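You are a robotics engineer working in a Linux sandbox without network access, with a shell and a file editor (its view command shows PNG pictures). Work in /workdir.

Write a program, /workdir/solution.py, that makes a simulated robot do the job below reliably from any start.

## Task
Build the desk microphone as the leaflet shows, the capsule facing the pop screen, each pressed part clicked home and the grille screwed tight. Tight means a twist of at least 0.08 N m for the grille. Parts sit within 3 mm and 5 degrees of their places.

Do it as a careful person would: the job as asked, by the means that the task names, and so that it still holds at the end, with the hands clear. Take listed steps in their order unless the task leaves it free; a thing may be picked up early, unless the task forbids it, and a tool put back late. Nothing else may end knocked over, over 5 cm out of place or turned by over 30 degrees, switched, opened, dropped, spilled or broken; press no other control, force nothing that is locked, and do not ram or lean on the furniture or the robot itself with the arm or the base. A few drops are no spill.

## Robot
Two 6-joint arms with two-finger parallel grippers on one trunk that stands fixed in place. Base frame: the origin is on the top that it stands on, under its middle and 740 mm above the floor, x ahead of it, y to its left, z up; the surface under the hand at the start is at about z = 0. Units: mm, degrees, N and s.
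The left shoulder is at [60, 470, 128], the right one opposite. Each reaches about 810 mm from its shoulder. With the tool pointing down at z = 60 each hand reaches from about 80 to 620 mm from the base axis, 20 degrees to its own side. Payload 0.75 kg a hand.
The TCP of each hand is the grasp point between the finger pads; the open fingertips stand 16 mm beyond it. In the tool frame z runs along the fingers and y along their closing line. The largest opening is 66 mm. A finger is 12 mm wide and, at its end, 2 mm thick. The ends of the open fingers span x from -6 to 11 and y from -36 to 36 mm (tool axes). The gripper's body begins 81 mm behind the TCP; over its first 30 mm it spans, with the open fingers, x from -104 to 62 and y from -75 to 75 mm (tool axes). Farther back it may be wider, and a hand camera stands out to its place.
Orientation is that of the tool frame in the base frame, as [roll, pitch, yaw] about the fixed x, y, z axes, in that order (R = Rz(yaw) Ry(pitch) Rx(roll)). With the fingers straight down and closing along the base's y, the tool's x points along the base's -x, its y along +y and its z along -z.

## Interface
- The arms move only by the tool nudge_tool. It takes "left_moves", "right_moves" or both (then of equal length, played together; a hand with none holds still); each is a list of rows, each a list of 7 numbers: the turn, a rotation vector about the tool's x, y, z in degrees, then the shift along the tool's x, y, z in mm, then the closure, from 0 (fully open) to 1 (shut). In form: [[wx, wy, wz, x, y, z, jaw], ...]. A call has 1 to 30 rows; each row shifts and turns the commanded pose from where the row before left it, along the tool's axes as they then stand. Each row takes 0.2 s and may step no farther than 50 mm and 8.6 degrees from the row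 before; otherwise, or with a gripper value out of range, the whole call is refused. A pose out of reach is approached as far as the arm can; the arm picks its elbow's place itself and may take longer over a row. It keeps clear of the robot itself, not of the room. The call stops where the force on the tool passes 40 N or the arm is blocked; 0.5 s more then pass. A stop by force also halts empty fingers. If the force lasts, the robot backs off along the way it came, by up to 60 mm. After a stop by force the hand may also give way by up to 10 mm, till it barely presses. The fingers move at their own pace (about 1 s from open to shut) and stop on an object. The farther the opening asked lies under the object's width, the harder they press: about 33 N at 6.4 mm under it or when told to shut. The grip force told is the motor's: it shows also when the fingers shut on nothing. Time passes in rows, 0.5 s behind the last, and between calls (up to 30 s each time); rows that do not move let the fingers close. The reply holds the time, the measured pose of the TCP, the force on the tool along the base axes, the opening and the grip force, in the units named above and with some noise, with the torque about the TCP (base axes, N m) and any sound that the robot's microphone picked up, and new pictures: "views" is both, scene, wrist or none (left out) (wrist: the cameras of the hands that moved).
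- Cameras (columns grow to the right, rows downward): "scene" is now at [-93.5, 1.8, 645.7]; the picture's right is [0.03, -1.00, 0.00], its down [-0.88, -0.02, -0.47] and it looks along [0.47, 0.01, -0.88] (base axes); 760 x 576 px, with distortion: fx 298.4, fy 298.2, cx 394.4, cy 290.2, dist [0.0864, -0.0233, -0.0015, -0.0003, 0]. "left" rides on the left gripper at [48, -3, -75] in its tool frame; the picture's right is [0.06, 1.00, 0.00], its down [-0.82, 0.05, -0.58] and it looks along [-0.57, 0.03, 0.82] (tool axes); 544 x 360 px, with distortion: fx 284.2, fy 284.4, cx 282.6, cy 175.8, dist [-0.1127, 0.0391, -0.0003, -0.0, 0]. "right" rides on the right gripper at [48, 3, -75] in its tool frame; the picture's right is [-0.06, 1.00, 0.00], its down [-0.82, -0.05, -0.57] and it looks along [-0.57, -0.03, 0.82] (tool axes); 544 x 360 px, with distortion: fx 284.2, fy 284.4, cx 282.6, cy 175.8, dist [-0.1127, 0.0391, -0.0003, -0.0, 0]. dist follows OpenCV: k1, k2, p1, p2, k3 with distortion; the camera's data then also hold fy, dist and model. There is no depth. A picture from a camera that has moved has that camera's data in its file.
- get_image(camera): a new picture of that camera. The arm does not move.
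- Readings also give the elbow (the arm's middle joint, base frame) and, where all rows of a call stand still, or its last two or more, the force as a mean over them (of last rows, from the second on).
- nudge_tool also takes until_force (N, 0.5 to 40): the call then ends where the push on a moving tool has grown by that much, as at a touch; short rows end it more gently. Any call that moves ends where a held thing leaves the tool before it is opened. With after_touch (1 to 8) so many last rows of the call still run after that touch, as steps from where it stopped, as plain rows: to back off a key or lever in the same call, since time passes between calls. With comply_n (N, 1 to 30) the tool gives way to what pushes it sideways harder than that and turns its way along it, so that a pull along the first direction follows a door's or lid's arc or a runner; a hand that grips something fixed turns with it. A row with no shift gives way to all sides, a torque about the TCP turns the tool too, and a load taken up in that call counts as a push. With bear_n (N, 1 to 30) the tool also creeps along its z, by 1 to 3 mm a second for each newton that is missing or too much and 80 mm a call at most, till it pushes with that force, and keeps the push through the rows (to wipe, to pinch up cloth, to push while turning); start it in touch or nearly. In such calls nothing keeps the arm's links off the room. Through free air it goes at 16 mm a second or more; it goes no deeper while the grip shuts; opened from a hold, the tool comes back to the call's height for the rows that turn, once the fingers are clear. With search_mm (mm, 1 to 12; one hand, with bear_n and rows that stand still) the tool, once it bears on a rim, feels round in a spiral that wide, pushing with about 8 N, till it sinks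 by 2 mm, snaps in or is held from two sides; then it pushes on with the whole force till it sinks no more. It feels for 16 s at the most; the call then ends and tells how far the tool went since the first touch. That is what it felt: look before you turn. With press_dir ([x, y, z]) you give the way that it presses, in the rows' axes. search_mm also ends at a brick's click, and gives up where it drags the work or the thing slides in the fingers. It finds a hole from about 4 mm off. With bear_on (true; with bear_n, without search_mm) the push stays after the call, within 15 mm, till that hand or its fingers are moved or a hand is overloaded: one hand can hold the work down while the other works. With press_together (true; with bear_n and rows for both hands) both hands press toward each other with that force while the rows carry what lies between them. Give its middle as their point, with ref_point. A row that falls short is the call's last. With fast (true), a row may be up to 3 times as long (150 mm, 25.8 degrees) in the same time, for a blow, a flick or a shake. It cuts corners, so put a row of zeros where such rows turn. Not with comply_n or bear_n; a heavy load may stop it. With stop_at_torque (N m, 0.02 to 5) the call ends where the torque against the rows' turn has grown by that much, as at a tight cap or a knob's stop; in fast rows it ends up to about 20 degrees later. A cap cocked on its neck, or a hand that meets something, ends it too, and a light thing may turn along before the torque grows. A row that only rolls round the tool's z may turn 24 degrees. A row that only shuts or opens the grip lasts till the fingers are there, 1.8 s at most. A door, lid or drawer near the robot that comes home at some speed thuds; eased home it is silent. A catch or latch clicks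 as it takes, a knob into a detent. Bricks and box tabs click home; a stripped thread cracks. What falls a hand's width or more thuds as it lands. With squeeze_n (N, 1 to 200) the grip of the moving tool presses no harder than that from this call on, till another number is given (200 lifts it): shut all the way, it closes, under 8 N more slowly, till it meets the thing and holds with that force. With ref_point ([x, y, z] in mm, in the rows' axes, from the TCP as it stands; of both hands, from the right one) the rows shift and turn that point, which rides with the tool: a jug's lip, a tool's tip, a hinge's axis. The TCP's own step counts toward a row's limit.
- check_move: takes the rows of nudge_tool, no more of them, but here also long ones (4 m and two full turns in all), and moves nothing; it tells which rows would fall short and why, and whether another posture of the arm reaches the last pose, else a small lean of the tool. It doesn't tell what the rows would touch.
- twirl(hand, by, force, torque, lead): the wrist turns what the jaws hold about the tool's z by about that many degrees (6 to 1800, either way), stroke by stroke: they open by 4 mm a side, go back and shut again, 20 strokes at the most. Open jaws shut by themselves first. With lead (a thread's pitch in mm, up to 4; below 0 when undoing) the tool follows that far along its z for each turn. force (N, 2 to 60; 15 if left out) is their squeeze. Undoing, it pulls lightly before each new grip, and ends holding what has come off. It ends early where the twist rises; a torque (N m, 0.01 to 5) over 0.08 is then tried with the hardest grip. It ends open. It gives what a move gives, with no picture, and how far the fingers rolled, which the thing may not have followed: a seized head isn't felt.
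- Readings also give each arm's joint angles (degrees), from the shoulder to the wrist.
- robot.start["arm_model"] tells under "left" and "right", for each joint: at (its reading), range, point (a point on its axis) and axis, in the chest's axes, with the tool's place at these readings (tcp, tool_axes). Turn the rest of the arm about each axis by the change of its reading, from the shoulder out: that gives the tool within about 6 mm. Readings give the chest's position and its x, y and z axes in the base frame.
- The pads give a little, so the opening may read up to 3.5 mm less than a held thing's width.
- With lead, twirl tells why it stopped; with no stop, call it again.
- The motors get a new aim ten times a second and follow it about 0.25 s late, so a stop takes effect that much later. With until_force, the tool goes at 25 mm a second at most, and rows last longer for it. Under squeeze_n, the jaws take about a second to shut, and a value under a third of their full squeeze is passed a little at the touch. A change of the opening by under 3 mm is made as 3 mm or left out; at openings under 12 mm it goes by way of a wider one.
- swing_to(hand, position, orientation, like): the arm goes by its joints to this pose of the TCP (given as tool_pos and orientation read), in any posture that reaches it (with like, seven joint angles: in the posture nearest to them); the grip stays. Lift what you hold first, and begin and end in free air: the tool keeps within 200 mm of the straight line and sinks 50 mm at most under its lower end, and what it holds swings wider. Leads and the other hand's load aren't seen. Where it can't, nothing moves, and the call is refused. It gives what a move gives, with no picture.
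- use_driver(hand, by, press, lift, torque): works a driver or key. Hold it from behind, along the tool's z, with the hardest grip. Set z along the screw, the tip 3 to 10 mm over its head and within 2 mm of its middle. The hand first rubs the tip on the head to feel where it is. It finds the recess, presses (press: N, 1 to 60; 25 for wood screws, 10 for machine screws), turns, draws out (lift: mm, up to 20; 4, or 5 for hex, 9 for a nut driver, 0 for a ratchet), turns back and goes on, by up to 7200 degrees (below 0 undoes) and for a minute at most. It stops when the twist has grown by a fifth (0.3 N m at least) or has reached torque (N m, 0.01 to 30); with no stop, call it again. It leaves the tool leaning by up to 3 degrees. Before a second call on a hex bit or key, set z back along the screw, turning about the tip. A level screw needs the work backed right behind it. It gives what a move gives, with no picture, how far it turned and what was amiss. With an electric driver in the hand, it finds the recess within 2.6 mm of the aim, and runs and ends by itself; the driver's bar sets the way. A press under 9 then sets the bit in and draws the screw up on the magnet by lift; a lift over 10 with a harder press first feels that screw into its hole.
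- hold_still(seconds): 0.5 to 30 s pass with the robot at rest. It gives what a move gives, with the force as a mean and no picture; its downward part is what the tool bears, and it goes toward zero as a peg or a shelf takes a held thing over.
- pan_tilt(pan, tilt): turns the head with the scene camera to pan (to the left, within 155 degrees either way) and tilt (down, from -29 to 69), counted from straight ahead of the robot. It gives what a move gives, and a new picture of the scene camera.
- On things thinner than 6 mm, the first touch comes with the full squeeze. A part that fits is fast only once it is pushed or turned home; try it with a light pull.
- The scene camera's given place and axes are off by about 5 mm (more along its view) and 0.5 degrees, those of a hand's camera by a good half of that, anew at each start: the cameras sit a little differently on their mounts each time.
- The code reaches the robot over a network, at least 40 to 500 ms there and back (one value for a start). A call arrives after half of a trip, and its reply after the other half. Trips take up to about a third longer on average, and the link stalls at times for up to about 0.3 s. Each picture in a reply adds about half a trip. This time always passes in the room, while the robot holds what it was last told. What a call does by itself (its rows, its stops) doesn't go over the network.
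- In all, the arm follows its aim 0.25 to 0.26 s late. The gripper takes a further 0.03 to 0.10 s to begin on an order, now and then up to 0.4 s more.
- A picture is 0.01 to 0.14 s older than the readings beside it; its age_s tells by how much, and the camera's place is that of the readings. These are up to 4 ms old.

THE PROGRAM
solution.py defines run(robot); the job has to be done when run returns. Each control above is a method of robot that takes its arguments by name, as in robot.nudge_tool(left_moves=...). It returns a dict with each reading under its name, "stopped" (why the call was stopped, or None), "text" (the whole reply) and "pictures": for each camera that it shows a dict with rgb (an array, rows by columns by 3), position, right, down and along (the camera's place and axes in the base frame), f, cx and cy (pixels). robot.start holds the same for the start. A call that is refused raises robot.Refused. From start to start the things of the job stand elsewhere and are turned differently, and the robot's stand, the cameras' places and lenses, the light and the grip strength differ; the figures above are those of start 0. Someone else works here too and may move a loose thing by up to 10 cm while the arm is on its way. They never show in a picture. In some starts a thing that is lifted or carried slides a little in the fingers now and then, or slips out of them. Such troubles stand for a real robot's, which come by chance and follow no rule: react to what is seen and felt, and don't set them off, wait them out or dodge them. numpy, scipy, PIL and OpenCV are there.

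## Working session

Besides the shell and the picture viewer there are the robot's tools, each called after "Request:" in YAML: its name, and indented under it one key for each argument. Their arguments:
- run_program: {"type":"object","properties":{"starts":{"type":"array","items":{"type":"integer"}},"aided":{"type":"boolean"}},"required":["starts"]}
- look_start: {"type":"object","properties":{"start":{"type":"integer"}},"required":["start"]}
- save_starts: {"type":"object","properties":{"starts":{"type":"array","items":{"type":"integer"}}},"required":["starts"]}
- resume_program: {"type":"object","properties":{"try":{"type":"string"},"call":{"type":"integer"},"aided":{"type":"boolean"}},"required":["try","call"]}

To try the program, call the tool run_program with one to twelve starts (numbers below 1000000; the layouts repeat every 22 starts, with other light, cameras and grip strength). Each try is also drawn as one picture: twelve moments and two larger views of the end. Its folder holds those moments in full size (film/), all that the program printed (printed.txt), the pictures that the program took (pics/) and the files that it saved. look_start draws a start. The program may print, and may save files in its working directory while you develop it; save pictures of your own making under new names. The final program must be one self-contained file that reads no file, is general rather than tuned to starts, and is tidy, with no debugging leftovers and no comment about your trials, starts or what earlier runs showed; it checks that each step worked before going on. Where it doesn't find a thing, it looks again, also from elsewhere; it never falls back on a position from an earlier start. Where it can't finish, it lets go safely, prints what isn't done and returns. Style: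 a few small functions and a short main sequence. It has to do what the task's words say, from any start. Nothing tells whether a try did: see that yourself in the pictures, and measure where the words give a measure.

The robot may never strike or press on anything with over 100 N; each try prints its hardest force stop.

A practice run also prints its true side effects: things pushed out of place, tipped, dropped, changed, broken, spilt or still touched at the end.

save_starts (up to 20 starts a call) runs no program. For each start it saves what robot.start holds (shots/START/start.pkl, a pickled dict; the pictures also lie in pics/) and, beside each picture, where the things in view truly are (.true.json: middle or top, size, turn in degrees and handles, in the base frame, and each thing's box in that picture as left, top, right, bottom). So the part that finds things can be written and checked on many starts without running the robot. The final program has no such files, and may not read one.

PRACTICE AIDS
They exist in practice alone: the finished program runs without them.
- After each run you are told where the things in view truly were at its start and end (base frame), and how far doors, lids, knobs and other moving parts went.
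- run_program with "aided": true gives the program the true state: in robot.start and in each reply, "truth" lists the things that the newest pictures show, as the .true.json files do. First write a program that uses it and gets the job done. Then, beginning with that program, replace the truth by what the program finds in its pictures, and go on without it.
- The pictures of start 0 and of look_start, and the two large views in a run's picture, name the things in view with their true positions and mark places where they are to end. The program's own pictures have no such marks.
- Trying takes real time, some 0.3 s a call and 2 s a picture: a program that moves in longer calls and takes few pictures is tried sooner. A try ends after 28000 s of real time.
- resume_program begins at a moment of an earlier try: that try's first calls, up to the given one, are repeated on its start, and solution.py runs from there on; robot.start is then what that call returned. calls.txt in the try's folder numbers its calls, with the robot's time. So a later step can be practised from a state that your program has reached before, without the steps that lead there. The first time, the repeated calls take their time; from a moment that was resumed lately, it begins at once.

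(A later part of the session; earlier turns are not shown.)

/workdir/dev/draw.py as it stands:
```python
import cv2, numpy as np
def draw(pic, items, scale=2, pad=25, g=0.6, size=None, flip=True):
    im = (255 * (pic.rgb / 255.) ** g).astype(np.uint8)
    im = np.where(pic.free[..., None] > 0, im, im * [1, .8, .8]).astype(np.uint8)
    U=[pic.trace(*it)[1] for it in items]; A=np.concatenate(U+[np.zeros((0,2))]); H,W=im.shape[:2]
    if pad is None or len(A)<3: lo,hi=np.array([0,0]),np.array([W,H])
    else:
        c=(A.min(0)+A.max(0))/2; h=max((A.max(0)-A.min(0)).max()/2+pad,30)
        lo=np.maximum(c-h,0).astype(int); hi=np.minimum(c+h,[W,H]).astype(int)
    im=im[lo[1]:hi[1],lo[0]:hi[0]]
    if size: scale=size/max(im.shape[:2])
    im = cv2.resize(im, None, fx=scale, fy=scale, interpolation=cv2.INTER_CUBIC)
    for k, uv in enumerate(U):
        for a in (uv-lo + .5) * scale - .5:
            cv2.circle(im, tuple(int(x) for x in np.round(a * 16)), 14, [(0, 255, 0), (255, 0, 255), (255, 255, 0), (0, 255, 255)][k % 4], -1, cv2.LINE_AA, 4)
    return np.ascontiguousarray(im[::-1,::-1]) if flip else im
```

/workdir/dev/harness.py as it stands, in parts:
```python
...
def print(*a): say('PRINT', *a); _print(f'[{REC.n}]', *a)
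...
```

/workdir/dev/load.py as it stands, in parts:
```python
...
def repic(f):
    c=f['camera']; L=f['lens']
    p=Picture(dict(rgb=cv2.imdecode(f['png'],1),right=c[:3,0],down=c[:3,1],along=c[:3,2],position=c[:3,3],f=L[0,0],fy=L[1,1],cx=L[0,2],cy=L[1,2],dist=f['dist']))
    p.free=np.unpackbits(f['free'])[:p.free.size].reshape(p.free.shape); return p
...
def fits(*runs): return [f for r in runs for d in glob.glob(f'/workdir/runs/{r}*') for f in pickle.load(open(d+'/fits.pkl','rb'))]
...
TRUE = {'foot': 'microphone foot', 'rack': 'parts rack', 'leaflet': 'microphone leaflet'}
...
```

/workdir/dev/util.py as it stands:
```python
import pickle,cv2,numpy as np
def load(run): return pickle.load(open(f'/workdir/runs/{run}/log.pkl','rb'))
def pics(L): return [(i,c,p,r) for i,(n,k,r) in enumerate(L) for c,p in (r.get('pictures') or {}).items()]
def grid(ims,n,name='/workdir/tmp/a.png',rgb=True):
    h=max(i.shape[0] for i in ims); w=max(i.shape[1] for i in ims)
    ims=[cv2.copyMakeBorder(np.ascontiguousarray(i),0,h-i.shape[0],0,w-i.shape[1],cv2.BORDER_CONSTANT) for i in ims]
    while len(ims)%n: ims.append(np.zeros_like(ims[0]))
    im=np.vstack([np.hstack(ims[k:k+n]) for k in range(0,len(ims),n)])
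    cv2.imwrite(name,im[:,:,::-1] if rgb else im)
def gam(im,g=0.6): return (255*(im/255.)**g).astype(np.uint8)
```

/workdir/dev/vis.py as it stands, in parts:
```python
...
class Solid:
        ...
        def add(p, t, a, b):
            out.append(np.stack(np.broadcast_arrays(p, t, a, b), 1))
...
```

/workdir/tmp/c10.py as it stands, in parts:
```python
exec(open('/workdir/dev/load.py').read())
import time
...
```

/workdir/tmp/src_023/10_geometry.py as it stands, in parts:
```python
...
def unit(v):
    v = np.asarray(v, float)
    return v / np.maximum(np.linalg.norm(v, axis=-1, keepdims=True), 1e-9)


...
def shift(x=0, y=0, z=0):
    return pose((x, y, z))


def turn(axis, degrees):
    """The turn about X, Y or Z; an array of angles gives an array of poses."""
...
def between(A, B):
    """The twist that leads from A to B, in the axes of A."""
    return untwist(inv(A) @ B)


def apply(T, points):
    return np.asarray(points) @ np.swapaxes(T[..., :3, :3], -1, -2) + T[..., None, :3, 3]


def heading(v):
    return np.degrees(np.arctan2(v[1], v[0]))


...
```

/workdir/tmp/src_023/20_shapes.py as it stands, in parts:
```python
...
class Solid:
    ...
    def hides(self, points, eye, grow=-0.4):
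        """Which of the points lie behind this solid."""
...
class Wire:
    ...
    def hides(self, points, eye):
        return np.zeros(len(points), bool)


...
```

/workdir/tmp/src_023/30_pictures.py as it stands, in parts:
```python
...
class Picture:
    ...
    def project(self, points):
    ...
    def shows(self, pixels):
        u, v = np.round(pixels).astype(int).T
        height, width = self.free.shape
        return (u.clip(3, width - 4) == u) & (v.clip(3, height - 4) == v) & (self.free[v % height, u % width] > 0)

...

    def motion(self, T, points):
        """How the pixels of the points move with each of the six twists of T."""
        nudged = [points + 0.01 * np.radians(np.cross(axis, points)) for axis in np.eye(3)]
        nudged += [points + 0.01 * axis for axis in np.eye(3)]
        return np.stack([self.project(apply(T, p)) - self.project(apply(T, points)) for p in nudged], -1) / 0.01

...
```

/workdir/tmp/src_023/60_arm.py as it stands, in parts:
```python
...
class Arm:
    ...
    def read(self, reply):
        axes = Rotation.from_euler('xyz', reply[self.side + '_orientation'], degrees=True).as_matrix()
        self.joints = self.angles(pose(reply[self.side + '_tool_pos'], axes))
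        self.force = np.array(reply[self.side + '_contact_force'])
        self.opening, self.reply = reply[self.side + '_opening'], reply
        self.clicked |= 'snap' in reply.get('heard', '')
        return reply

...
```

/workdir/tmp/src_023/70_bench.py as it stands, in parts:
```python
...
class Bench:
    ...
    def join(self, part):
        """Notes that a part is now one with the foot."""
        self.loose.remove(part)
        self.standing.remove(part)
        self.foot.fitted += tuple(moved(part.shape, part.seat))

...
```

```bash
cd /workdir; python3 - <<'EOF'
import sys; sys.path.insert(0,'dev')
from util import *
ims=[cv2.imread(f'runs/023_start{s}/fits/{k:03d}.jpg') for s,ks in ((33,(84,87,89,97,98,101)),(34,(84,87,89,91,94,95))) for k in ks]
grid([cv2.resize(i,None,fx=.8,fy=.8,interpolation=cv2.INTER_AREA) for i in ims],4,rgb=False)
EOF
```

```text
(no output)
```

View /workdir/tmp/a.png

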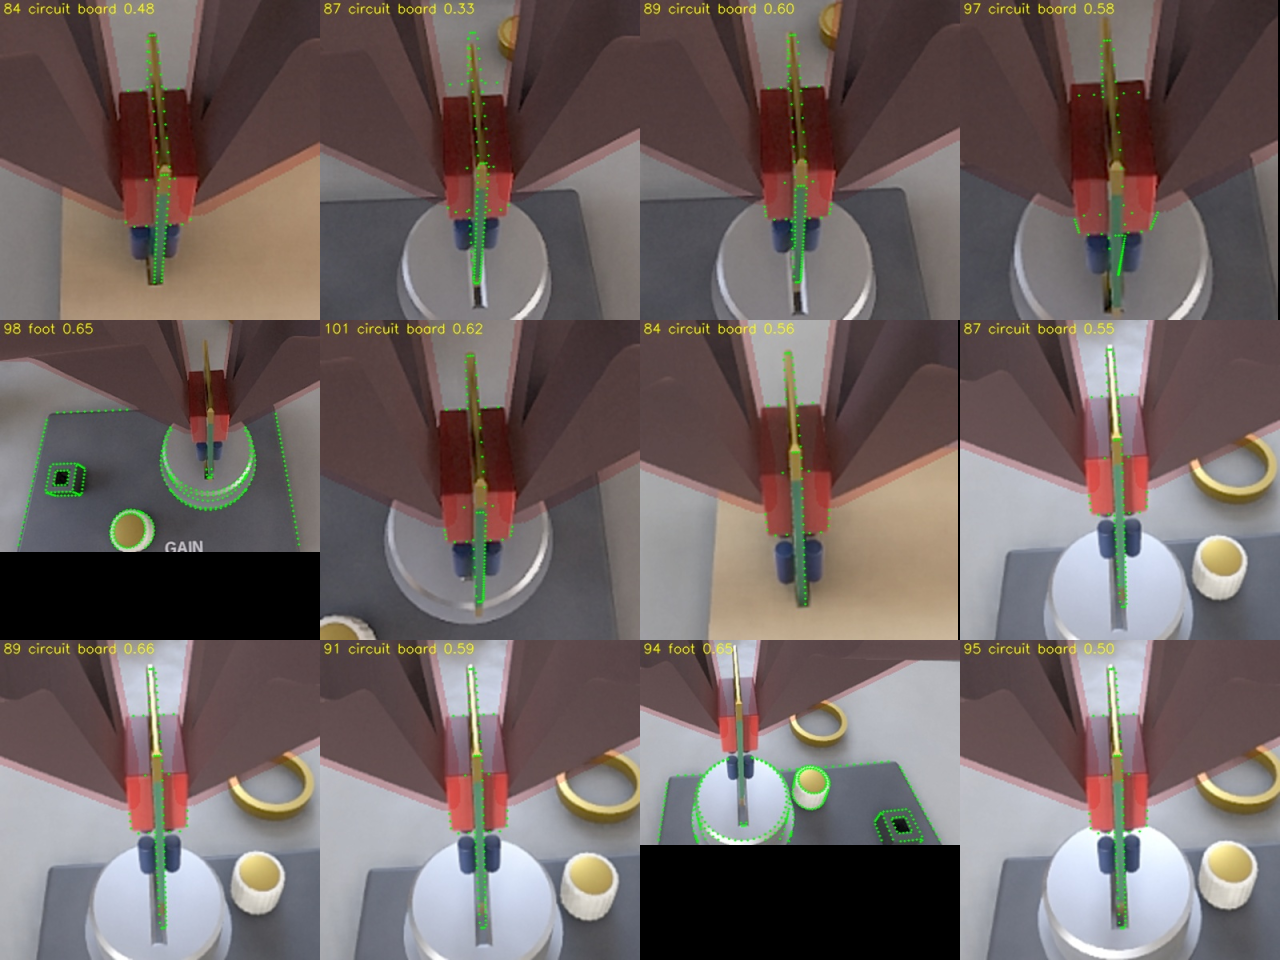

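```bash
cd /workdir; for s in 34 33 25; do echo $s; python3 dev/brief.py 023_start$s 4 400 | grep "^      \|PRINT\|plan\|JOIN" | cut -c1-150 | tail -9; done; python3 - <<'EOF'
exec(open('dev/load.py').read())
ims=[]
for run,ks in (('023_start34',(94,98)),('023_start33',(90,94)),('023_start28',(82,83)),('023_start25',(82,83))):
    F=fits(run)
    for k in ks:
        f=F[k]; p=repic(f)
        if f['name']=='foot': c=p.project(apply(f['out'][1],[[35,0,86]]))[0]; r=55
        else: c=p.project(apply(f['out'][1],[[0,0,28]]))[0]; r=60
        u,v=c.astype(int); im=gam(p.rgb[max(v-r,0):v+r,max(u-r,0):u+r],.7)[::-1,::-1]
        ims.append(cv2.resize(im,(320,320),interpolation=cv2.INTER_CUBIC))
grid(ims,4)
EOF
```

```text
34
[378 524] PRINT Trying again: the circuit board does not go onto its seat.
[383 531] plan 0.4 right w10.8 tip None tilt 4 20 [ -2. -13. 90. 2. 104. -2.] [ 79. 25. 75. 6. 63. -25.] to [141. 65. 134.]
      (0.0,-0.2)8.3/2 (-0.0,0.1)7.7/15 (0.1,0.1)7.6/11 (0.1,0.1)7.6/14
      (-0.2,0.2)9.3/1 (0.2,0.3)7.9/8 (0.2,0.3)7.9/9 (0.3,0.4)7.9/11 (0.3,0.4)7.9/12
      (0.3,0.2)9.4/2 (0.4,0.5)8.9/10 (0.5,1.6)8.7/14 (0.5,1.5)8.7/16
      (0.1,0.5)9.1/2 (0.3,0.8)8.0/12 (0.2,0.8)7.9/11 (0.3,0.9)7.9/15
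      (-0.1,0.6)9.2/2 (0.3,-0.2)6.8/4 (-0.0,-0.5)4.0/2 (0.1,-0.6)2.0/4 (0.1,-0.4)1.8/8 (0.2,-0.3)1.6/15 (0.2,-0.3)1.5/16
      (0.2,-0.8)0.8/19*
[463 642] JOINED circuit board {'centre': [141.0, 60.0, 109.0], 'size': [12.0, 26.0, 62.0], 'yaw': 10.0}
33
      (-0.0,-0.9)8.5/2 (-0.1,-0.9)8.0/11 (0.0,-0.5)7.8/17 (0.2,-0.5)7.7/18
      (0.2,-0.4)8.7/3 (0.4,0.0)8.2/14 (0.4,0.1)8.2/16 (0.4,0.1)8.2/19
      (0.1,-0.1)11.2/14 (-0.0,0.1)11.2/15 (-0.0,0.1)11.1/18
      (-0.1,0.2)8.4/6 (-0.0,0.4)8.3/15 (0.1,0.5)8.3/10 (0.0,0.5)8.2/16
      (0.1,0.2)10.2/14 (0.1,0.2)10.2/14 (0.1,0.3)10.2/16 (0.1,0.4)10.1/19
      (0.3,0.0)8.7/2 (0.4,0.5)7.5/14 (0.5,0.5)7.4/15 (1.4,0.3)6.5/14 (1.7,0.4)6.0/6
      (0.0,-0.0)2.5/2 (0.1,0.5)1.2/2 (0.4,0.9)0.5/9 (0.5,1.5)0.3/11 (0.5,2.0)-0.0/16
      (0.3,0.9)-0.7/17*
[542 778] JOINED circuit board {'centre': [177.0, -87.0, 109.0], 'size': [12.0, 26.0, 62.0], 'yaw': -84.0}
25
[247 386] plan 0.4 right w12 tip None tilt 0 0 [ 52. -1. 125. -3. 58. 66.] [74. 10. 96. -3. 76. 77.] to [179. -90. 133.]
      (0.4,-0.5)9.3/8 (0.5,-0.4)9.3/12 (0.8,-0.1)9.1/16 (1.2,0.5)8.9/20
      (0.2,-0.2)9.0/7 (0.4,-0.1)8.9/14 (0.7,-0.0)8.8/15 (0.8,0.0)8.5/16
      (0.1,-0.7)7.7/2 (0.5,-0.6)5.1/4 (0.5,-0.5)3.8/4 (0.5,-0.5)3.6/7 (0.4,-0.3)2.9/12 (0.4,-0.4)2.9/16 (0.4,-0.4)2.9/19 (0.4,-0.4)2.9/26 (0.3,-0.4)2.
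      (-1.7,-0.2)1.9/36*
[316 488] JOINED circuit board {'centre': [171.0, -91.0, 109.0], 'size': [12.0, 26.0, 62.0], 'yaw': -95.0}
```

View /workdir/tmp/a.png

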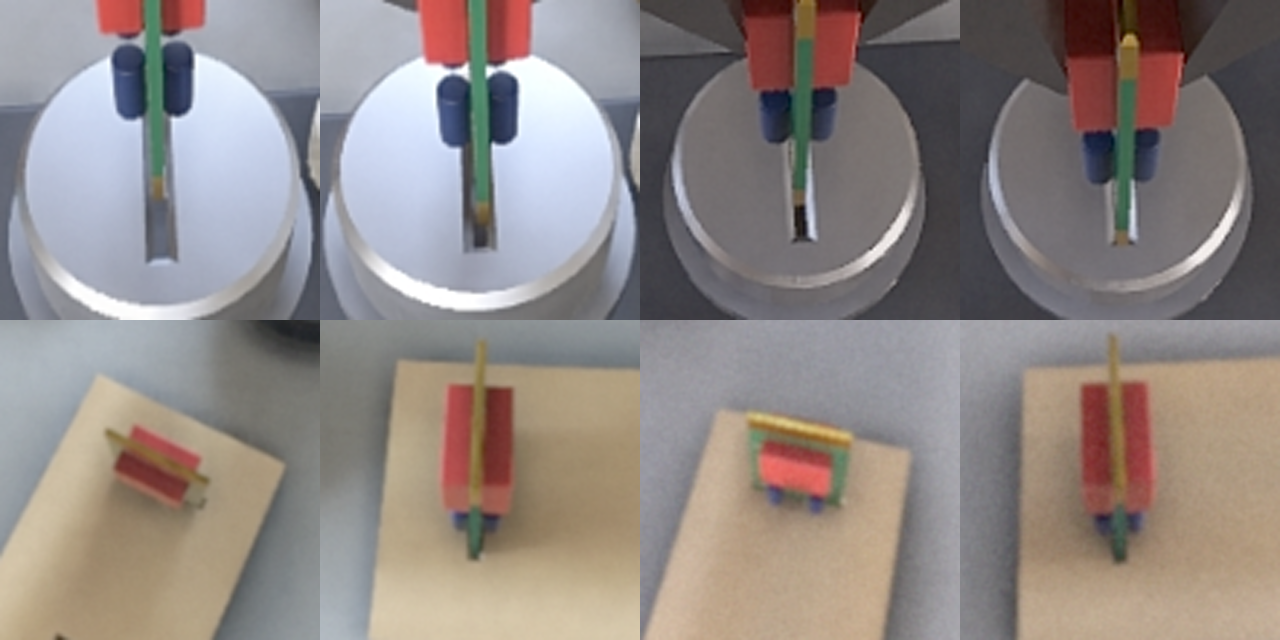

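```bash
cd /workdir; for s in 23 28; do python3 dev/brief.py 023_start$s 4 400 | cut -c1-170 | tail -n 22 | grep -v "LOCATE\|INSPECT\|PICK\|FIT_ON\|foot"; done; python3 - <<'EOF'
exec(open('dev/load.py').read())
ims=[]
for run in ('023_start23','023_start28'):
    F=fits(run); K=[k for k,f in enumerate(F) if f['name']=='circuit board']
    print(K[-16:])
    for k in (K[-16],K[-14],K[-7],K[-1]):
        ims.append(cv2.resize(cv2.imread(f'runs/{run}/fits/{k:03d}.jpg'),None,fx=.8,fy=.8))
grid(ims,4,rgb=False)
EOF
```

```text
fit104 look board 0.45 -0.1 -0.0 0.0 0.0 -0.1 -0.0
[339 573] plan 8.5 right w26 tip None tilt 23 65 [ 69. 38. 76. -22. 63. 89.] [ 85. 22. 103. -91. 37. -65.] to [228. 65. 126.]
fit105 look board 0.46 0.9 0.0 -0.0 0.1 -0.0 0.1
[347 598] grip 0 -> 24.8 32.9
fit106 chec board 0.54 -0.6 0.5 0.3 -0.8 -0.3 -0.1 /0.58 /0.58
fit109 chec board 0.55 -0.0 0.3 0.0 -0.2 -0.0 0.1 /0.59 /0.60
fit113 chec board 0.55 0.0 0.1 0.0 -0.1 -0.0 0.1 /0.57 /0.59
[358 624] press 11.2 settled [-0.29 0.09 0.23][-0.2 0. 0.1]
      (0.5,-0.4)9.6/0 (0.5,0.0)6.9/1 (0.9,0.5)3.4/1 (0.6,0.5)1.3/2 (0.7,0.8)0.7/5 (0.8,0.7)0.6/7 (0.7,0.7)0.4/12 (0.7,0.8)0.3/16
[367 633] SOUND snap
      (0.2,0.2)-1.2/20*
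fit117 chec board 0.57 0.0 0.1 0.0 -0.2 -0.0 0.0 /0.68 /0.69
fit122 look board 0.71 -0.1 0.6 -0.1 -0.7 0.0 0.5
[377 646] seated True home True [-0.11 1.99 -0.25 -1.87 -0.07 -0.73]
[377 646] JOINED circuit board {'centre': [237.0, 79.0, 109.0], 'size': [12.0, 26.0, 62.0], 'yaw': -137.0}
fit117 look board 0.52 -0.0 -0.0 0.0 -0.1 -0.0 -0.0
[393 593] plan 7.0 left w26 tip None tilt 23 65 [ 76. 26. 97. 9. 37. -20.] [ 51. 22. 102. 57. 97. 45.] to [139. 98. 126.]
fit118 look board 0.53 -0.1 -0.0 0.0 -0.0 0.4 0.3
[403 620] grip 0 -> 24.9 26.8
fit119 chec board 0.46 0.1 0.0 -0.0 -0.4 -0.0 -0.3 /0.45 /0.46
fit122 chec board 0.57 0.0 0.1 0.0 -0.1 0.1 -0.0 /0.62 /0.61
fit126 chec board 0.53 0.0 -0.1 -0.0 0.0 0.0 0.0 /0.55 /0.58
[417 649] press 10.7 settled [-0.06 -0.38 -0.34][0.1 0.1 0. ]
      (-0.3,1.0)9.1/1 (-0.3,0.9)7.2/1 (-0.3,0.5)6.1/4 (-0.4,0.4)6.0/3 (-0.9,0.8)4.8/7 (-0.5,0.9)2.2/4 (-0.4,0.6)0.3/3 (-0.5,0.6)-0.2/6 (-0.5,0.5)-0.5/11 (-0.5,0.5)-0.7/16
[428 658] SOUND snap
      (-0.2,0.5)-1.3/20*
fit130 chec board 0.46 0.0 -0.1 -0.0 -0.0 0.0 -0.0 /0.66 /0.66
fit135 look board 0.63 -0.8 0.4 -0.1 -0.9 0.2 0.0
[438 668] seated True home True [-0.12 1.57 0.09 -1.94 0.28 -0.3 ]
[438 668] JOINED circuit board {'centre': [123.0, 95.0, 109.0], 'size': [12.0, 26.0, 62.0], 'yaw': 15.0}
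[103, 104, 105, 106, 107, 108, 109, 110, 111, 113, 114, 115, 117, 118, 119, 122]
[116, 117, 118, 119, 120, 121, 122, 123, 124, 126, 127, 128, 130, 131, 132, 135]
```

View /workdir/tmp/a.png

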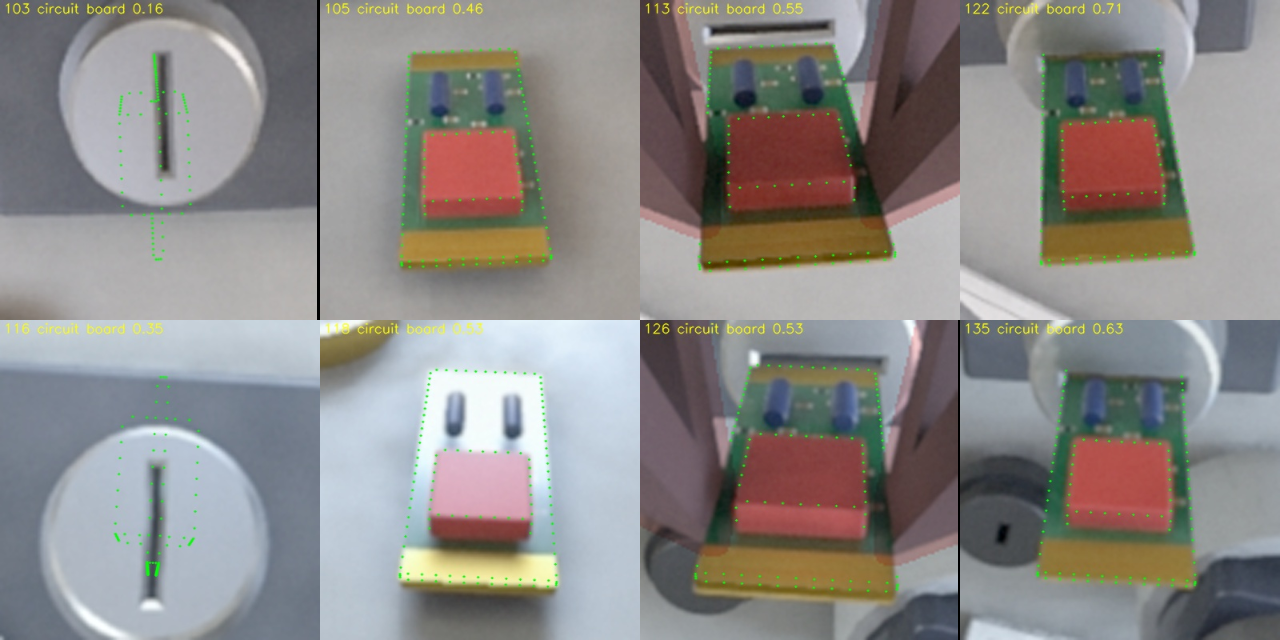

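```bash
cd /workdir; python3 dev/brief.py 023_start34 7 26 | cut -c1-170; python3 - <<'EOF'
exec(open('dev/load.py').read())
run='023_start34'
F=fits(run); K=[k for k,f in enumerate(F) if f['name']=='capsule deck']
ims=[cv2.resize(cv2.imread(f'runs/{run}/fits/{k:03d}.jpg'),None,fx=.8,fy=.8) for k in (K[0],K[1],K[2],K[11]+3)]
grid(ims,4,rgb=False)
EOF
```

```text
[558 769] ==== 7 capsule deck
[558 769] LOCATE capsule deck
[561 775] INSPECT capsule deck
fit239 look deck 0.65 0.0 0.0 -0.2 0.1 -0.1 -0.1
[567 781] plan 1.3 right w50 tip None tilt 15 15 [ 97. -21. 156. -17. 35. 45.] [ 79. 28. 65. 3. 76. -22.] to [141. 63. 160.]
[567 781] PICK capsule deck
fit240 look deck 0.61 0.1 0.0 0.4 -0.3 0.5 -0.0
[574 797] grip 0 -> 48.4 33.5
fit241 chec deck 0.55 -0.2 0.1 -0.2 -0.0 0.3 0.3 /0.57 /0.57
[576 801] FIT_ON capsule deck
fit244 chec deck 0.47 -0.1 0.0 0.0 0.0 0.1 0.1 /0.49 /0.55
fit247 look foot 0.63 -0.2 -0.0 0.1 -0.5 -0.1 0.2
fit248 chec deck 0.54 -0.0 -0.0 0.0 -0.0 0.0 0.0 /0.54 /0.55
fit251 look foot 0.66 -0.1 -0.1 0.1 0.2 0.0 -0.2
[588 825] press 10.6 settled [-0.2 0.29 0.59][-0.1 -0.2 0. ]
      (0.3,0.3)9.9/1 (0.4,-0.9)6.9/-0 (0.7,-0.6)5.6/5 (0.7,-0.6)5.6/3 (0.7,-0.5)5.6/5
fit252 chec deck 0.54 -0.0 -0.0 0.0 -0.0 -0.0 -0.0 /0.53 /0.54
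fit255 look foot 0.67 -0.0 -0.1 0.1 -0.1 0.1 -0.1
fit256 chec deck 0.54 -0.0 -0.0 0.0 0.0 -0.0 0.0 /0.52 /0.54
fit259 look foot 0.69 -0.1 -0.0 0.0 0.1 -0.0 -0.1
[599 841] press 9.3 settled [-0.4 -0.06 -0.68][-0.1 0.1 0. ]
      (0.0,-0.4)6.3/1 (0.9,0.2)5.7/3 (0.9,0.0)5.8/5 (0.4,-1.8)5.1/3
fit260 chec deck 0.54 -0.0 0.0 0.0 0.0 -0.0 -0.0 /0.55 /0.55
fit263 look foot 0.61 -0.1 -0.0 0.0 -0.1 0.0 0.0
fit264 chec deck 0.52 -0.1 -0.0 0.0 -0.0 0.0 0.1 /0.55 /0.53
fit267 look foot 0.70 -0.0 0.0 -0.0 -0.1 0.0 0.0
```

View /workdir/tmp/a.png

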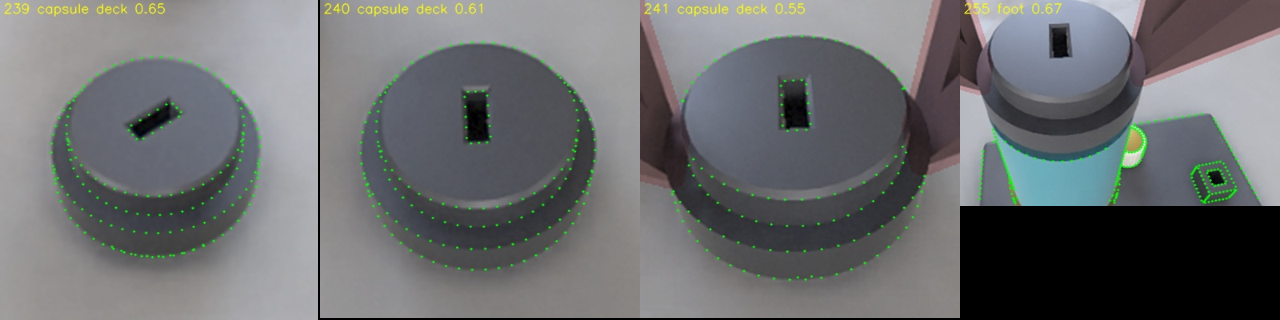

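```bash
cd /workdir; python3 - <<'EOF'
import pickle
L=pickle.load(open('runs/023_start34/calls.pkl','rb'))
for i in range(585,700):
    n,k,r=L[i]
    if r.get('truth') and k.get('views'):
        T={t['name']:t for t in r['truth']}
        print(i+1,*[(n.split()[-1],T[n]['centre'],T[n]['yaw']) for n in ('capsule deck','body sleeve','circuit board') if n in T], T['capsule deck']['size'])
EOF
python3 dev/brief.py 023_start34 7 4000 | grep "^      \|plan" | cut -c1-120 | sed -n 3,30p
```

```text
595 ('deck', [142.0, 60.0, 152.0], 5.0) ('sleeve', [141.0, 60.0, 110.0], -28.0) ('board', [141.0, 60.0, 109.0], 10.0) [50.0, 50.0, 24.0]
597 ('deck', [141.0, 58.0, 158.0], 5.0) ('sleeve', [141.0, 60.0, 110.0], -28.0) ('board', [141.0, 60.0, 109.0], 10.0) [50.0, 50.0, 24.0]
605 ('deck', [141.0, 58.0, 152.0], 5.0) ('sleeve', [141.0, 59.0, 110.0], -28.0) ('board', [141.0, 60.0, 109.0], 10.0) [50.0, 50.0, 24.0]
607 ('deck', [140.0, 58.0, 160.0], 5.0) ('sleeve', [141.0, 60.0, 110.0], -28.0) ('board', [141.0, 60.0, 109.0], 10.0) [50.0, 50.0, 24.0]
621 ('deck', [142.0, 58.0, 153.0], 5.0) ('sleeve', [141.0, 60.0, 110.0], -28.0) ('board', [141.0, 60.0, 109.0], 10.0) [50.0, 50.0, 24.0]
623 ('deck', [141.0, 59.0, 160.0], 5.0) ('sleeve', [141.0, 60.0, 110.0], -28.0) ('board', [141.0, 60.0, 109.0], 10.0) [50.0, 50.0, 24.0]
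640 ('deck', [141.0, 58.0, 152.0], 5.0) ('sleeve', [141.0, 59.0, 110.0], -27.0) ('board', [141.0, 60.0, 109.0], 10.0) [50.0, 50.0, 24.0]
642 ('deck', [141.0, 58.0, 156.0], 5.0) ('sleeve', [141.0, 60.0, 110.0], -27.0) ('board', [141.0, 60.0, 109.0], 10.0) [50.0, 50.0, 24.0]
655 ('deck', [142.0, 60.0, 153.0], 5.0) ('sleeve', [141.0, 60.0, 110.0], -28.0) ('board', [141.0, 60.0, 109.0], 10.0) [50.0, 50.0, 24.0]
657 ('deck', [142.0, 59.0, 160.0], 4.0) ('sleeve', [141.0, 60.0, 110.0], -28.0) ('board', [141.0, 60.0, 109.0], 10.0) [50.0, 50.0, 24.0]
668 ('deck', [141.0, 58.0, 152.0], 5.0) ('sleeve', [141.0, 59.0, 110.0], -28.0) ('board', [141.0, 60.0, 109.0], 10.0) [50.0, 50.0, 24.0]
670 ('deck', [141.0, 58.0, 156.0], 5.0) ('sleeve', [141.0, 60.0, 110.0], -27.0) ('board', [141.0, 60.0, 109.0], 10.0) [50.0, 50.0, 24.0]
686 ('deck', [140.0, 59.0, 153.0], 5.0) ('sleeve', [141.0, 60.0, 110.0], -27.0) ('board', [141.0, 60.0, 109.0], 10.0) [50.0, 50.0, 24.0]
688 ('deck', [141.0, 59.0, 160.0], 5.0) ('sleeve', [141.0, 60.0, 110.0], -27.0) ('board', [141.0, 60.0, 109.0], 10.0) [50.0, 50.0, 24.0]
698 ('deck', [142.0, 59.0, 153.0], 5.0) ('sleeve', [141.0, 60.0, 110.0], -27.0) ('board', [141.0, 60.0, 109.0], 10.0) [50.0, 50.0, 24.0]
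      (0.0,-0.4)6.3/1 (0.9,0.2)5.7/3 (0.9,0.0)5.8/5 (0.4,-1.8)5.1/3
      (0.2,-0.5)8.1/1 (0.4,0.2)6.4/1 (0.2,-0.1)5.5/1 (0.3,-0.1)5.5/2 (0.2,-0.5)5.5/4 (0.2,-0.9)5.7/8
      (0.2,0.2)8.8/1 (0.1,0.1)7.2/0 (0.5,-0.1)5.6/0 (0.7,0.3)5.6/2 (0.7,0.1)5.6/2 (1.4,-1.0)4.8/7 (1.3,-1.0)4.7/5
      (-0.1,-0.6)7.8/1 (0.2,-0.1)5.7/1 (0.2,-0.1)5.5/3 (0.2,-0.3)5.4/4 (0.1,-0.9)5.4/6
      (-0.1,-0.2)7.2/0 (0.4,0.5)6.1/2 (0.4,0.4)6.1/0 (0.3,0.1)4.7/5 (0.3,-0.0)4.7/5 (0.3,-0.2)4.6/4
      (0.0,0.3)7.7/1 (0.0,0.2)7.7/1 (-0.6,-0.6)5.4/4 (-0.6,-0.5)5.4/5 (-0.4,-0.7)5.5/7
      (-0.2,0.1)7.7/1 (0.2,0.5)6.1/1 (0.3,0.8)5.7/1 (0.2,0.5)5.5/4 (0.3,0.1)5.5/6
[704 996] plan 0.4 right w48.4 tip None tilt 4 15 [ -1. -14. 90. 2. 104. -2.] [ 80. 28. 65. 3. 75. -17.] to [142. 64. 15
      (0.2,0.2)8.0/-0 (0.3,0.1)8.0/1 (-0.3,-0.8)5.0/2 (-0.2,-0.6)4.8/4 (-0.1,-0.6)4.8/5
      (0.1,0.4)8.4/1 (0.1,0.3)8.4/1 (0.5,-0.7)6.0/2 (0.2,-0.5)4.9/4 (0.1,-0.5)4.9/2 (0.1,-0.6)4.8/7
      (0.0,-0.3)8.5/1 (0.3,0.1)6.5/0 (-0.1,0.1)5.6/3 (-0.3,-0.2)5.6/2 (-0.3,-0.5)5.3/7
      (0.3,0.1)7.6/0 (0.2,-0.1)6.3/1 (0.3,0.3)6.3/1 (0.3,0.2)5.4/2 (0.3,0.1)5.4/2 (0.4,-0.1)5.4/6
      (-0.1,-0.1)8.5/2 (0.1,0.1)5.5/2 (0.2,0.4)5.6/2 (0.2,0.3)5.6/3 (0.1,0.1)5.5/6
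      (0.4,-0.5)6.9/1 (0.3,0.2)4.8/1 (0.4,0.1)4.8/2 (0.3,-0.2)4.8/0 (0.4,-0.6)4.8/3
      (0.3,0.3)9.7/1 (0.5,0.2)9.6/1 (0.4,-0.8)6.1/1 (0.8,-0.6)4.9/1 (0.8,-0.6)5.0/0 (0.7,-0.4)4.7/3 (0.6,-0.9)4.7/2
      (0.1,0.4)8.6/1 (0.2,0.1)7.8/1 (0.4,-0.2)7.1/0 (0.4,-0.1)7.2/1 (0.6,-0.2)5.3/2 (0.6,-0.1)5.3/5 (0.6,-0.3)5.3/5
[834 1191] plan 0.4 right w48.4 tip None tilt 4 15 [ -2. -14. 91. 2. 103. -1.] [ 80. 28. 65. 2. 75. -17.] to [141. 64. 1
      (0.1,0.3)8.4/0 (0.5,-0.2)7.0/-0 (0.5,0.1)6.2/1 (0.3,-0.2)5.5/2 (0.3,-0.3)5.5/0 (0.4,-0.0)5.4/2 (0.3,-0.3)5.3/7
      (-0.2,0.3)8.2/2 (-0.1,0.2)8.1/1 (0.2,-0.3)5.1/0 (0.2,-0.4)5.1/0 (0.3,-0.5)4.8/2
      (0.2,0.5)7.9/1 (0.3,-0.4)5.5/2 (0.4,-0.3)5.5/4 (0.4,-0.4)5.5/4
      (-0.2,0.0)9.6/1 (0.1,-0.3)7.6/1 (0.2,-0.8)5.7/5 (0.1,-0.8)5.8/1 (0.2,-0.8)5.7/3
      (0.0,0.4)8.7/1 (0.0,0.1)7.7/0 (0.1,0.4)7.6/2 (0.3,-0.3)5.7/1 (0.4,-0.3)5.3/4 (0.3,-0.4)5.4/1
      (0.1,-0.6)6.3/1 (0.2,-0.1)5.6/2 (-0.2,-1.2)5.4/1 (0.0,-1.6)5.4/3
      (-0.0,-0.4)7.3/1 (0.1,0.1)5.0/1 (0.1,0.1)4.9/2 (0.1,-0.1)4.8/4 (0.2,-0.9)4.6/3
      (0.3,0.6)9.3/2 (0.4,0.2)9.0/1 (-0.4,-1.1)6.6/4 (-0.3,-0.6)6.8/6 (-0.2,-0.9)6.8/3
[957 1382] plan 0.4 right w48.4 tip None tilt 4 15 [ -2. -13. 90. 2. 103. -2.] [ 80. 28. 65. 2. 75. -17.] to [141. 64. 1
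      (-0.2,-0.6)6.1/2 (0.1,-0.1)4.8/3 (0.2,-0.2)4.8/1 (0.2,-0.4)4.8/0 (0.1,-0.6)4.7/4
      (0.2,0.3)8.7/2 (0.4,0.1)6.8/1 (0.5,0.6)6.4/1 (0.3,0.6)5.3/4 (0.3,0.2)5.3/5 (0.8,-0.1)5.1/3
```

```bash
cd /workdir; cat > dev/yaws.py <<'EOF'
exec(open('/workdir/dev/load.py').read())
name=sys.argv[2]
for d in sorted(glob.glob(f'/workdir/runs/{sys.argv[1]}*')):
    F=pickle.load(open(d+'/fits.pkl','rb')); L=pickle.load(open(d+'/calls.pkl','rb')); out=[]; seen=set()
    for k,f in enumerate(F):
        T={t['name']:t for t in L[f['n']-1][2].get('truth') or []}
        n=TRUE.get(f['name'],f['name'])
        if n not in T or not (f['name']==name or f['name']=='foot' and f['n'] in seen): continue
        if f['name']==name and f['n'] in seen and len(sys.argv)<4: continue
        seen.add(f['n']); W=f['camera']@f['out'][1]
        out.append(f"{'f' if f['name']=='foot' else f['fn'][0].upper()}{(heading(W[:3,0])-T[n]['yaw']+90)%180-90:.1f}")
    if out: print(d[-7:],' '.join(out[:14]))
EOF
python3 dev/yaws.py 02[23] "capsule deck"; python3 dev/yaws.py 02[23] "bottom cup"
```

```text
_start0 L-0.6 L-0.2 C-0.3 C-0.2 f-0.4 C1.5 f-0.3 C2.4 f-0.3 L-0.1
start10 L9.0 L7.3 C6.6 C0.8 f-0.7 C1.5 f-0.7 C4.4 f-0.6 C1.4 f-0.5 C1.0 f-0.5 L-0.2
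start23 L1.2 L0.5 C0.3 C0.2 f-0.3 C-0.1 f-0.2 C-0.1 f-0.2 L-0.2
start24 L-3.2 L-1.9 C0.1 C-0.8 f-0.6 C-0.7 f-0.6 C-0.3 f-0.5 L-0.4
start25 L-8.6 L-7.3 C-6.0 C-2.3 f-0.3 C-2.3 f-0.3 C-2.7 f-0.3 L0.6
start27 L13.7 L12.5 C11.1 C2.8 f0.3 C2.2 f0.3 C2.1 f0.3 L-0.1
start28 L0.4 L-0.7 C-1.5 C-1.0 f-0.7 C-1.4 f-0.7 C-1.0 f-0.7 L-1.0
start33 L-1.9 L-1.9 C-1.9 C-2.1 f-1.9 C-2.0 f-1.9 C-2.1 f-2.0 L-2.4
start34 L0.9 L1.4 C1.2 C1.1 f1.2 C5.5 f1.3 C5.6 f1.3 C5.2 f1.3 C5.3 f1.3 C5.5
_start0 L-1.3 L-1.1 C-0.9 C-0.3 f-0.1 C0.0 f-0.1 C-0.1 f-0.1 L0.1
start10 L-0.4 L-0.3 C-0.6 C-0.9 f-0.8 C-0.7 f-0.8 C-1.1 f-0.8 L-0.9
_start4 L-6.5 L-6.3 C-2.6 C-0.5 f-0.3 C-0.9 f-0.3 C-0.1 f-0.3 L-0.2
start23 L-0.1 L-0.1 C-0.2 C-0.2 f-0.5 C-0.5 f-0.4 C-0.3 f-0.4 L-0.3
start24 L-0.2 L-0.2 C-0.2 C-1.0 f-0.6 C-0.9 f-0.5 C-0.4 f-0.6 L-0.3
start25 L-0.9 L-0.7 C-1.0 C3.1 f-0.6 C1.1 f-0.6 C0.5 f-0.6 L-0.1
start27 L-0.8 L-0.6 C-0.6 C-0.8 f0.3 C-0.2 f0.2 C-0.6 f0.1 L-0.5
start28 L-2.3 L-3.3 C-1.8 C-1.9 f-0.7 C-2.4 f-0.6 C-1.7 f-0.6 L-1.6
start33 L-1.3 L-1.5 C-2.9 C-2.4 f-2.5 C-2.6 f-2.5 C-2.8 f-2.5 L-2.3
start34 L0.2 L0.4 C0.5 C0.8 f1.2 C0.6 f1.2 C1.5 f1.2 L1.0
start35 L-23.5 L-23.5 L-9.1 L-9.1 L10.3 L10.2 L-14.0 L-13.9 L-8.7 L-8.8 L62.7 L63.5 L27.9 L27.9
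```

```bash
cd /workdir; python3 - <<'EOF'
def sub(f,a,b,n=1):
    s=open(f).read(); assert s.count(a)==n,(f,a,s.count(a)); open(f,'w').write(s.replace(a,b))
sub('src/30_pictures.py','''    def motion(self''','''    def slot_turn(self, T, length, cover=()):
        """By how much T has to be turned for the straight edges round its origin to run along its y axis."""
        turns = np.arange(-90, 90, 0.5)
        grid = np.stack(np.meshgrid(np.linspace(-4.5, 4.5, 31), np.linspace(-0.5, 0.5, 27) * length, [0]), -1)
        points = apply(T @ turn(Z, turns), grid.reshape(-1, 3))
        pixels, few = self.project(points), points[::30, ::10].reshape(-1, 3)
        hidden = ~self.shows(self.project(few)) | np.any([solid.hides(few, np.zeros(3)) for solid in cover], 0)
        if hidden.mean() > 0.1 or T[:3, 2] @ unit(T[:3, 3]) > -0.35:
            return 0
        tones = cv2.remap(self.tone.mean(2), pixels.astype(np.float32), None, cv2.INTER_CUBIC)
        return turns[(np.diff(tones.reshape(-1, 27, 31).mean(1)) ** 2).sum(1).argmax()]

    def motion(self''')
EOF
cat > tmp/d1.py <<'EOF'
exec(open('/workdir/dev/load.py').read())
for name,(h,l) in (('capsule deck',(23,15)),('bottom cup',(25.4,27))):
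  for d in sorted(glob.glob(f'/workdir/runs/02[23]*')):
    F=pickle.load(open(d+'/fits.pkl','rb')); L=pickle.load(open(d+'/calls.pkl','rb')); out=[]; seen=set()
    for k,f in enumerate(F):
        T={t['name']:t for t in L[f['n']-1][2].get('truth') or []}
        if f['name']!=name or name not in T or f['n'] in seen or len(out)>11: continue
        seen.add(f['n']); S=f['out'][1]; p=repic(f); dl=p.slot_turn(S@shift(z=h),l)
        W=f['camera']@S@turn(Z,dl)
        out.append(f"{f['fn'][0].upper()}{(heading(W[:3,0])-T[name]['yaw']+90)%180-90:.1f}"+'?'*(dl==0 and isinstance(dl,int)))
    if out: print(d[-7:],' '.join(out))
EOF
python3 tmp/d1.py
```

```text
Traceback (most recent call last):
  File "/workdir/tmp/d1.py", line 10, in <module>
    out.append(f"{f['fn'][0].upper()}{(heading(W[:3,0])-T[name]['yaw']+90)%180-90:.1f}"+'?'*(dl==0 and isinstance(dl,int)))
                                                                                        ~~~^^~~~~~~~~~~~~~~~~~~~~~~~~~~~~~
TypeError: can't multiply sequence by non-int of type 'numpy.bool'
```

```bash
cd /workdir; cat > tmp/d2.py <<'EOF'
exec(open('/workdir/dev/load.py').read())
n=0
for d in sorted(glob.glob(f'/workdir/runs/02[23]*')):
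    F=pickle.load(open(d+'/fits.pkl','rb')); k=0; out=[]; prev=None
    while k<len(F)-2:
        if F[k]['fn']!='check_hold': k+=1; continue
        fs=F[k:k+3]; best=.15; j=None; n+=1
        for i,f in enumerate(fs):
            if f['out'][0]>1.1*best+.03: best=f['out'][0]; j=i
        if j and len(out)<7 and not (d.endswith('33') and 95<k<190):
            v=between(fs[0]['out'][1],fs[j]['out'][1])
            out.append(f"{k}:{fs[0]['name'].split()[-1]} {prev:.2f}>{fs[0]['out'][0]:.2f}>{best:.2f} r{np.linalg.norm(v[:2]):.0f}/{v[2]:.0f} t{np.linalg.norm(v[3:5]):.1f}/{v[5]:.1f}")
        prev=best; k+=3
    if out: print(d[-2:],' | '.join(out))
print(n)
EOF
python3 tmp/d2.py
```

```text
Traceback (most recent call last):
  File "/workdir/tmp/d2.py", line 12, in <module>
    out.append(f"{k}:{fs[0]['name'].split()[-1]} {prev:.2f}>{fs[0]['out'][0]:.2f}>{best:.2f} r{np.linalg.norm(v[:2]):.0f}/{v[2]:.0f} t{np.linalg.norm(v[3:5]):.1f}/{v[5]:.1f}")
                                                 ^^^^^^^^^^
TypeError: unsupported format string passed to NoneType.__format__
```

```bash
cd /workdir; sed -i "s/'?'\*(dl==0 and isinstance(dl,int))/'?'*isinstance(dl,int)/" tmp/d1.py; sed -i 's/prev=None/prev=0/' tmp/d2.py; python3 tmp/d1.py; python3 tmp/d2.py
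```

```text
_start0 L-1.6 L-0.7 C-0.8 C-0.7 C-0.5 C-0.1 L-0.1
start10 L-1.0 L0.3 C-0.9 C-0.7 C0.0 C-0.6 C0.4 C-1.5 L-0.7
start23 L-0.3 L-0.5 C-0.2 C0.2 C-0.6 C-0.6 L-0.7
start24 L-1.2 L-0.9 C0.6 C-0.8 C-0.7 C-0.3 L-0.4
start25 L5.4 L1.7 C0.5 C-0.3 C0.2 C-0.7 L-0.4
start27 L1.7 L1.0 C-0.9 C0.3 C-0.8 C-0.4 L-0.1
start28 L-0.6 L-1.7 C-2.0 C-1.0 C-1.4 C-1.0 L-1.0
start33 L-2.4 L-1.4 C-2.4 C-2.6 C-2.5 C-3.6 L-2.9
start34 L1.9 L1.4 C0.7 C0.6 C0.5 C0.6 C0.2 C0.3 C0.5 C0.2 C0.4 C0.6
_start0 L-0.8 L-0.6 C-0.9 C-0.3 C0.0 C0.4 L0.1
start10 L0.6 L-0.3 C-0.6 C-0.9 C-0.7 C-0.6 L-0.9
_start4 L-1.5 L-1.3 C-1.1 C-0.5 C-0.9 C-0.1 L-0.2
start23 L-0.1 L-0.1 C-0.7 C-0.7 C-1.0 C-0.3 L-0.3
start24 L-0.2 L-0.2 C-0.2 C-0.5 C-0.9 C-0.4 L-0.3
start25 L-0.9 L-0.7 C-0.5 C-0.4 C0.1 C-0.5 L-0.6
start27 L-0.8 L-0.6 C-0.6 C-0.8 C-0.2 C-0.6 L-0.5
start28 L-0.8 L-0.8 C-0.8 C-1.4 C-1.9 C-1.2 L-1.1
start33 L-1.3 L-1.5 C-2.9 C-1.9 C-2.1 C-2.8 L-2.3
start34 L0.2 L0.4 C0.5 C0.3 C0.1 C0.5 L0.5
start35 L-23.5? L22.0 L-9.1? L19.9 L10.3? L21.2 L-14.0? L-48.4 L-8.7? L17.2 L62.2 L30.0
t0 8:knob 0.00>0.40>0.60 r1/0 t1.0/2.0 | 27:tube 0.60>0.30>0.57 r0/-0 t0.6/1.6 | 57:damper 0.60>0.47>0.70 r0/-0 t0.2/0.9 | 91:board 0.57>0.53>0.63 r1/0 t0.9/-0.4 | 144:deck 0.51>0.49>0.61 r0/2 t0.0/-0.1 | 152:deck 0.54>0.42>0.55 r1/-3 t0.6/0.5 | 160:capsule 0.55>0.45>0.59 r0/-0 t0.5/0.7
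10 8:knob 0.00>0.40>0.59 r1/-0 t0.7/0.7 | 11:knob 0.59>0.43>0.52 r0/-0 t2.0/1.9 | 35:knob 0.51>0.39>0.48 r1/0 t0.1/-0.1 | 43:knob 0.50>0.39>0.50 r2/0 t0.3/0.0 | 59:tube 0.50>0.53>0.67 r0/-0 t0.2/0.6 | 94:damper 0.55>0.49>0.70 r0/0 t0.2/0.6 | 128:board 0.61>0.56>0.68 r1/0 t1.0/-0.0
t4 9:knob 0.00>0.53>0.62 r0/0 t0.7/0.4 | 20:knob 0.57>0.42>0.53 r3/-0 t1.0/0.6 | 28:tube 0.53>0.55>0.68 r0/-0 t0.4/0.8 | 50:damper 0.60>0.09>0.66 r2/-0 t0.6/-8.5 | 58:damper 0.64>0.44>0.76 r0/-0 t0.4/1.8 | 66:cup 0.76>0.41>0.53 r0/2 t0.2/0.4
23 10:knob 0.00>0.48>0.59 r0/-0 t0.6/1.4 | 29:tube 0.54>0.46>0.66 r0/-0 t0.6/0.9 | 59:damper 0.61>0.40>0.74 r1/-0 t0.1/1.3 | 87:board 0.64>0.51>0.59 r26/-1 t26.2/2.5 | 90:board 0.59>0.37>0.56 r1/0 t1.7/-0.4 | 94:board 0.56>0.44>0.60 r1/-1 t3.4/-0.4 | 98:board 0.60>0.12>0.60 r6/1 t15.3/-1.2
24 11:knob 0.55>0.52>0.61 r1/-0 t0.2/0.3 | 38:tube 0.74>0.56>0.66 r0/0 t0.9/0.8 | 46:damper 0.66>0.57>0.66 r1/-0 t0.9/-0.7 | 57:damper 0.66>0.33>0.67 r0/-0 t0.8/1.6 | 68:cup 0.71>0.30>0.75 r1/0 t0.3/-2.8 | 84:board 0.74>0.52>0.62 r5/-1 t2.4/3.3 | 87:board 0.62>0.58>0.67 r0/0 t0.3/0.1
25 8:knob 0.00>0.49>0.57 r1/-0 t0.4/0.8 | 27:tube 0.53>0.52>0.64 r0/-0 t0.2/0.8 | 46:damper 0.46>0.56>0.67 r2/0 t1.6/-1.2 | 57:damper 0.67>0.20>0.61 r0/0 t1.4/2.0 | 68:cup 0.57>0.39>0.55 r0/-2 t0.4/-0.7 | 87:board 0.52>0.39>0.63 r4/0 t1.7/-1.0 | 95:board 0.63>0.50>0.71 r1/0 t0.5/-0.1
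27 9:knob 0.00>0.45>0.60 r1/-0 t0.4/0.6 | 28:tube 0.55>0.49>0.57 r0/-0 t0.4/0.7 | 58:damper 0.59>0.48>0.64 r0/0 t0.2/0.5 | 66:cup 0.64>0.44>0.55 r0/-0 t0.0/1.2 | 88:board 0.52>0.42>0.62 r0/-0 t0.7/-1.5 | 157:deck 0.81>0.40>0.53 r0/-9 t0.1/-0.0 | 168:deck 0.47>0.49>0.60 r1/-2 t0.5/0.3
28 38:tube 0.60>0.46>0.55 r0/0 t0.9/0.8 | 49:damper 0.55>0.53>0.62 r1/0 t1.1/-1.0 | 57:damper 0.62>0.32>0.71 r0/0 t1.2/1.7 | 87:board 0.53>0.38>0.47 r2/-0 t1.3/-0.1 | 91:board 0.47>0.50>0.61 r11/-0 t10.4/-0.2 | 130:board 0.53>0.46>0.66 r1/-0 t1.5/1.1
33 8:knob 0.00>0.51>0.60 r1/0 t0.3/0.6 | 49:damper 0.56>0.57>0.67 r1/0 t1.4/-1.2 | 57:damper 0.66>0.37>0.70 r0/0 t1.0/1.6 | 87:board 0.48>0.33>0.55 r4/-1 t1.9/-1.7 | 95:board 0.59>0.46>0.58 r10/0 t6.8/0.5 | 203:board 0.55>0.50>0.58 r0/0 t0.3/-0.6 | 307:grille 0.62>0.44>0.57 r1/0 t0.1/0.6
34 57:damper 0.64>0.57>0.78 r0/-0 t0.2/0.6 | 87:board 0.56>0.55>0.66 r1/-1 t2.3/0.8 | 131:board 0.50>0.52>0.62 r3/-0 t3.7/0.9 | 191:board 0.49>0.53>0.64 r5/0 t4.7/0.3 | 244:deck 0.55>0.47>0.55 r0/4 t0.2/0.1
35 8:knob 0.00>0.29>0.63 r0/0 t0.4/2.4 | 38:tube 0.76>0.51>0.59 r1/0 t0.3/0.4 | 57:damper 0.63>0.48>0.73 r0/-0 t0.1/0.7
633
```

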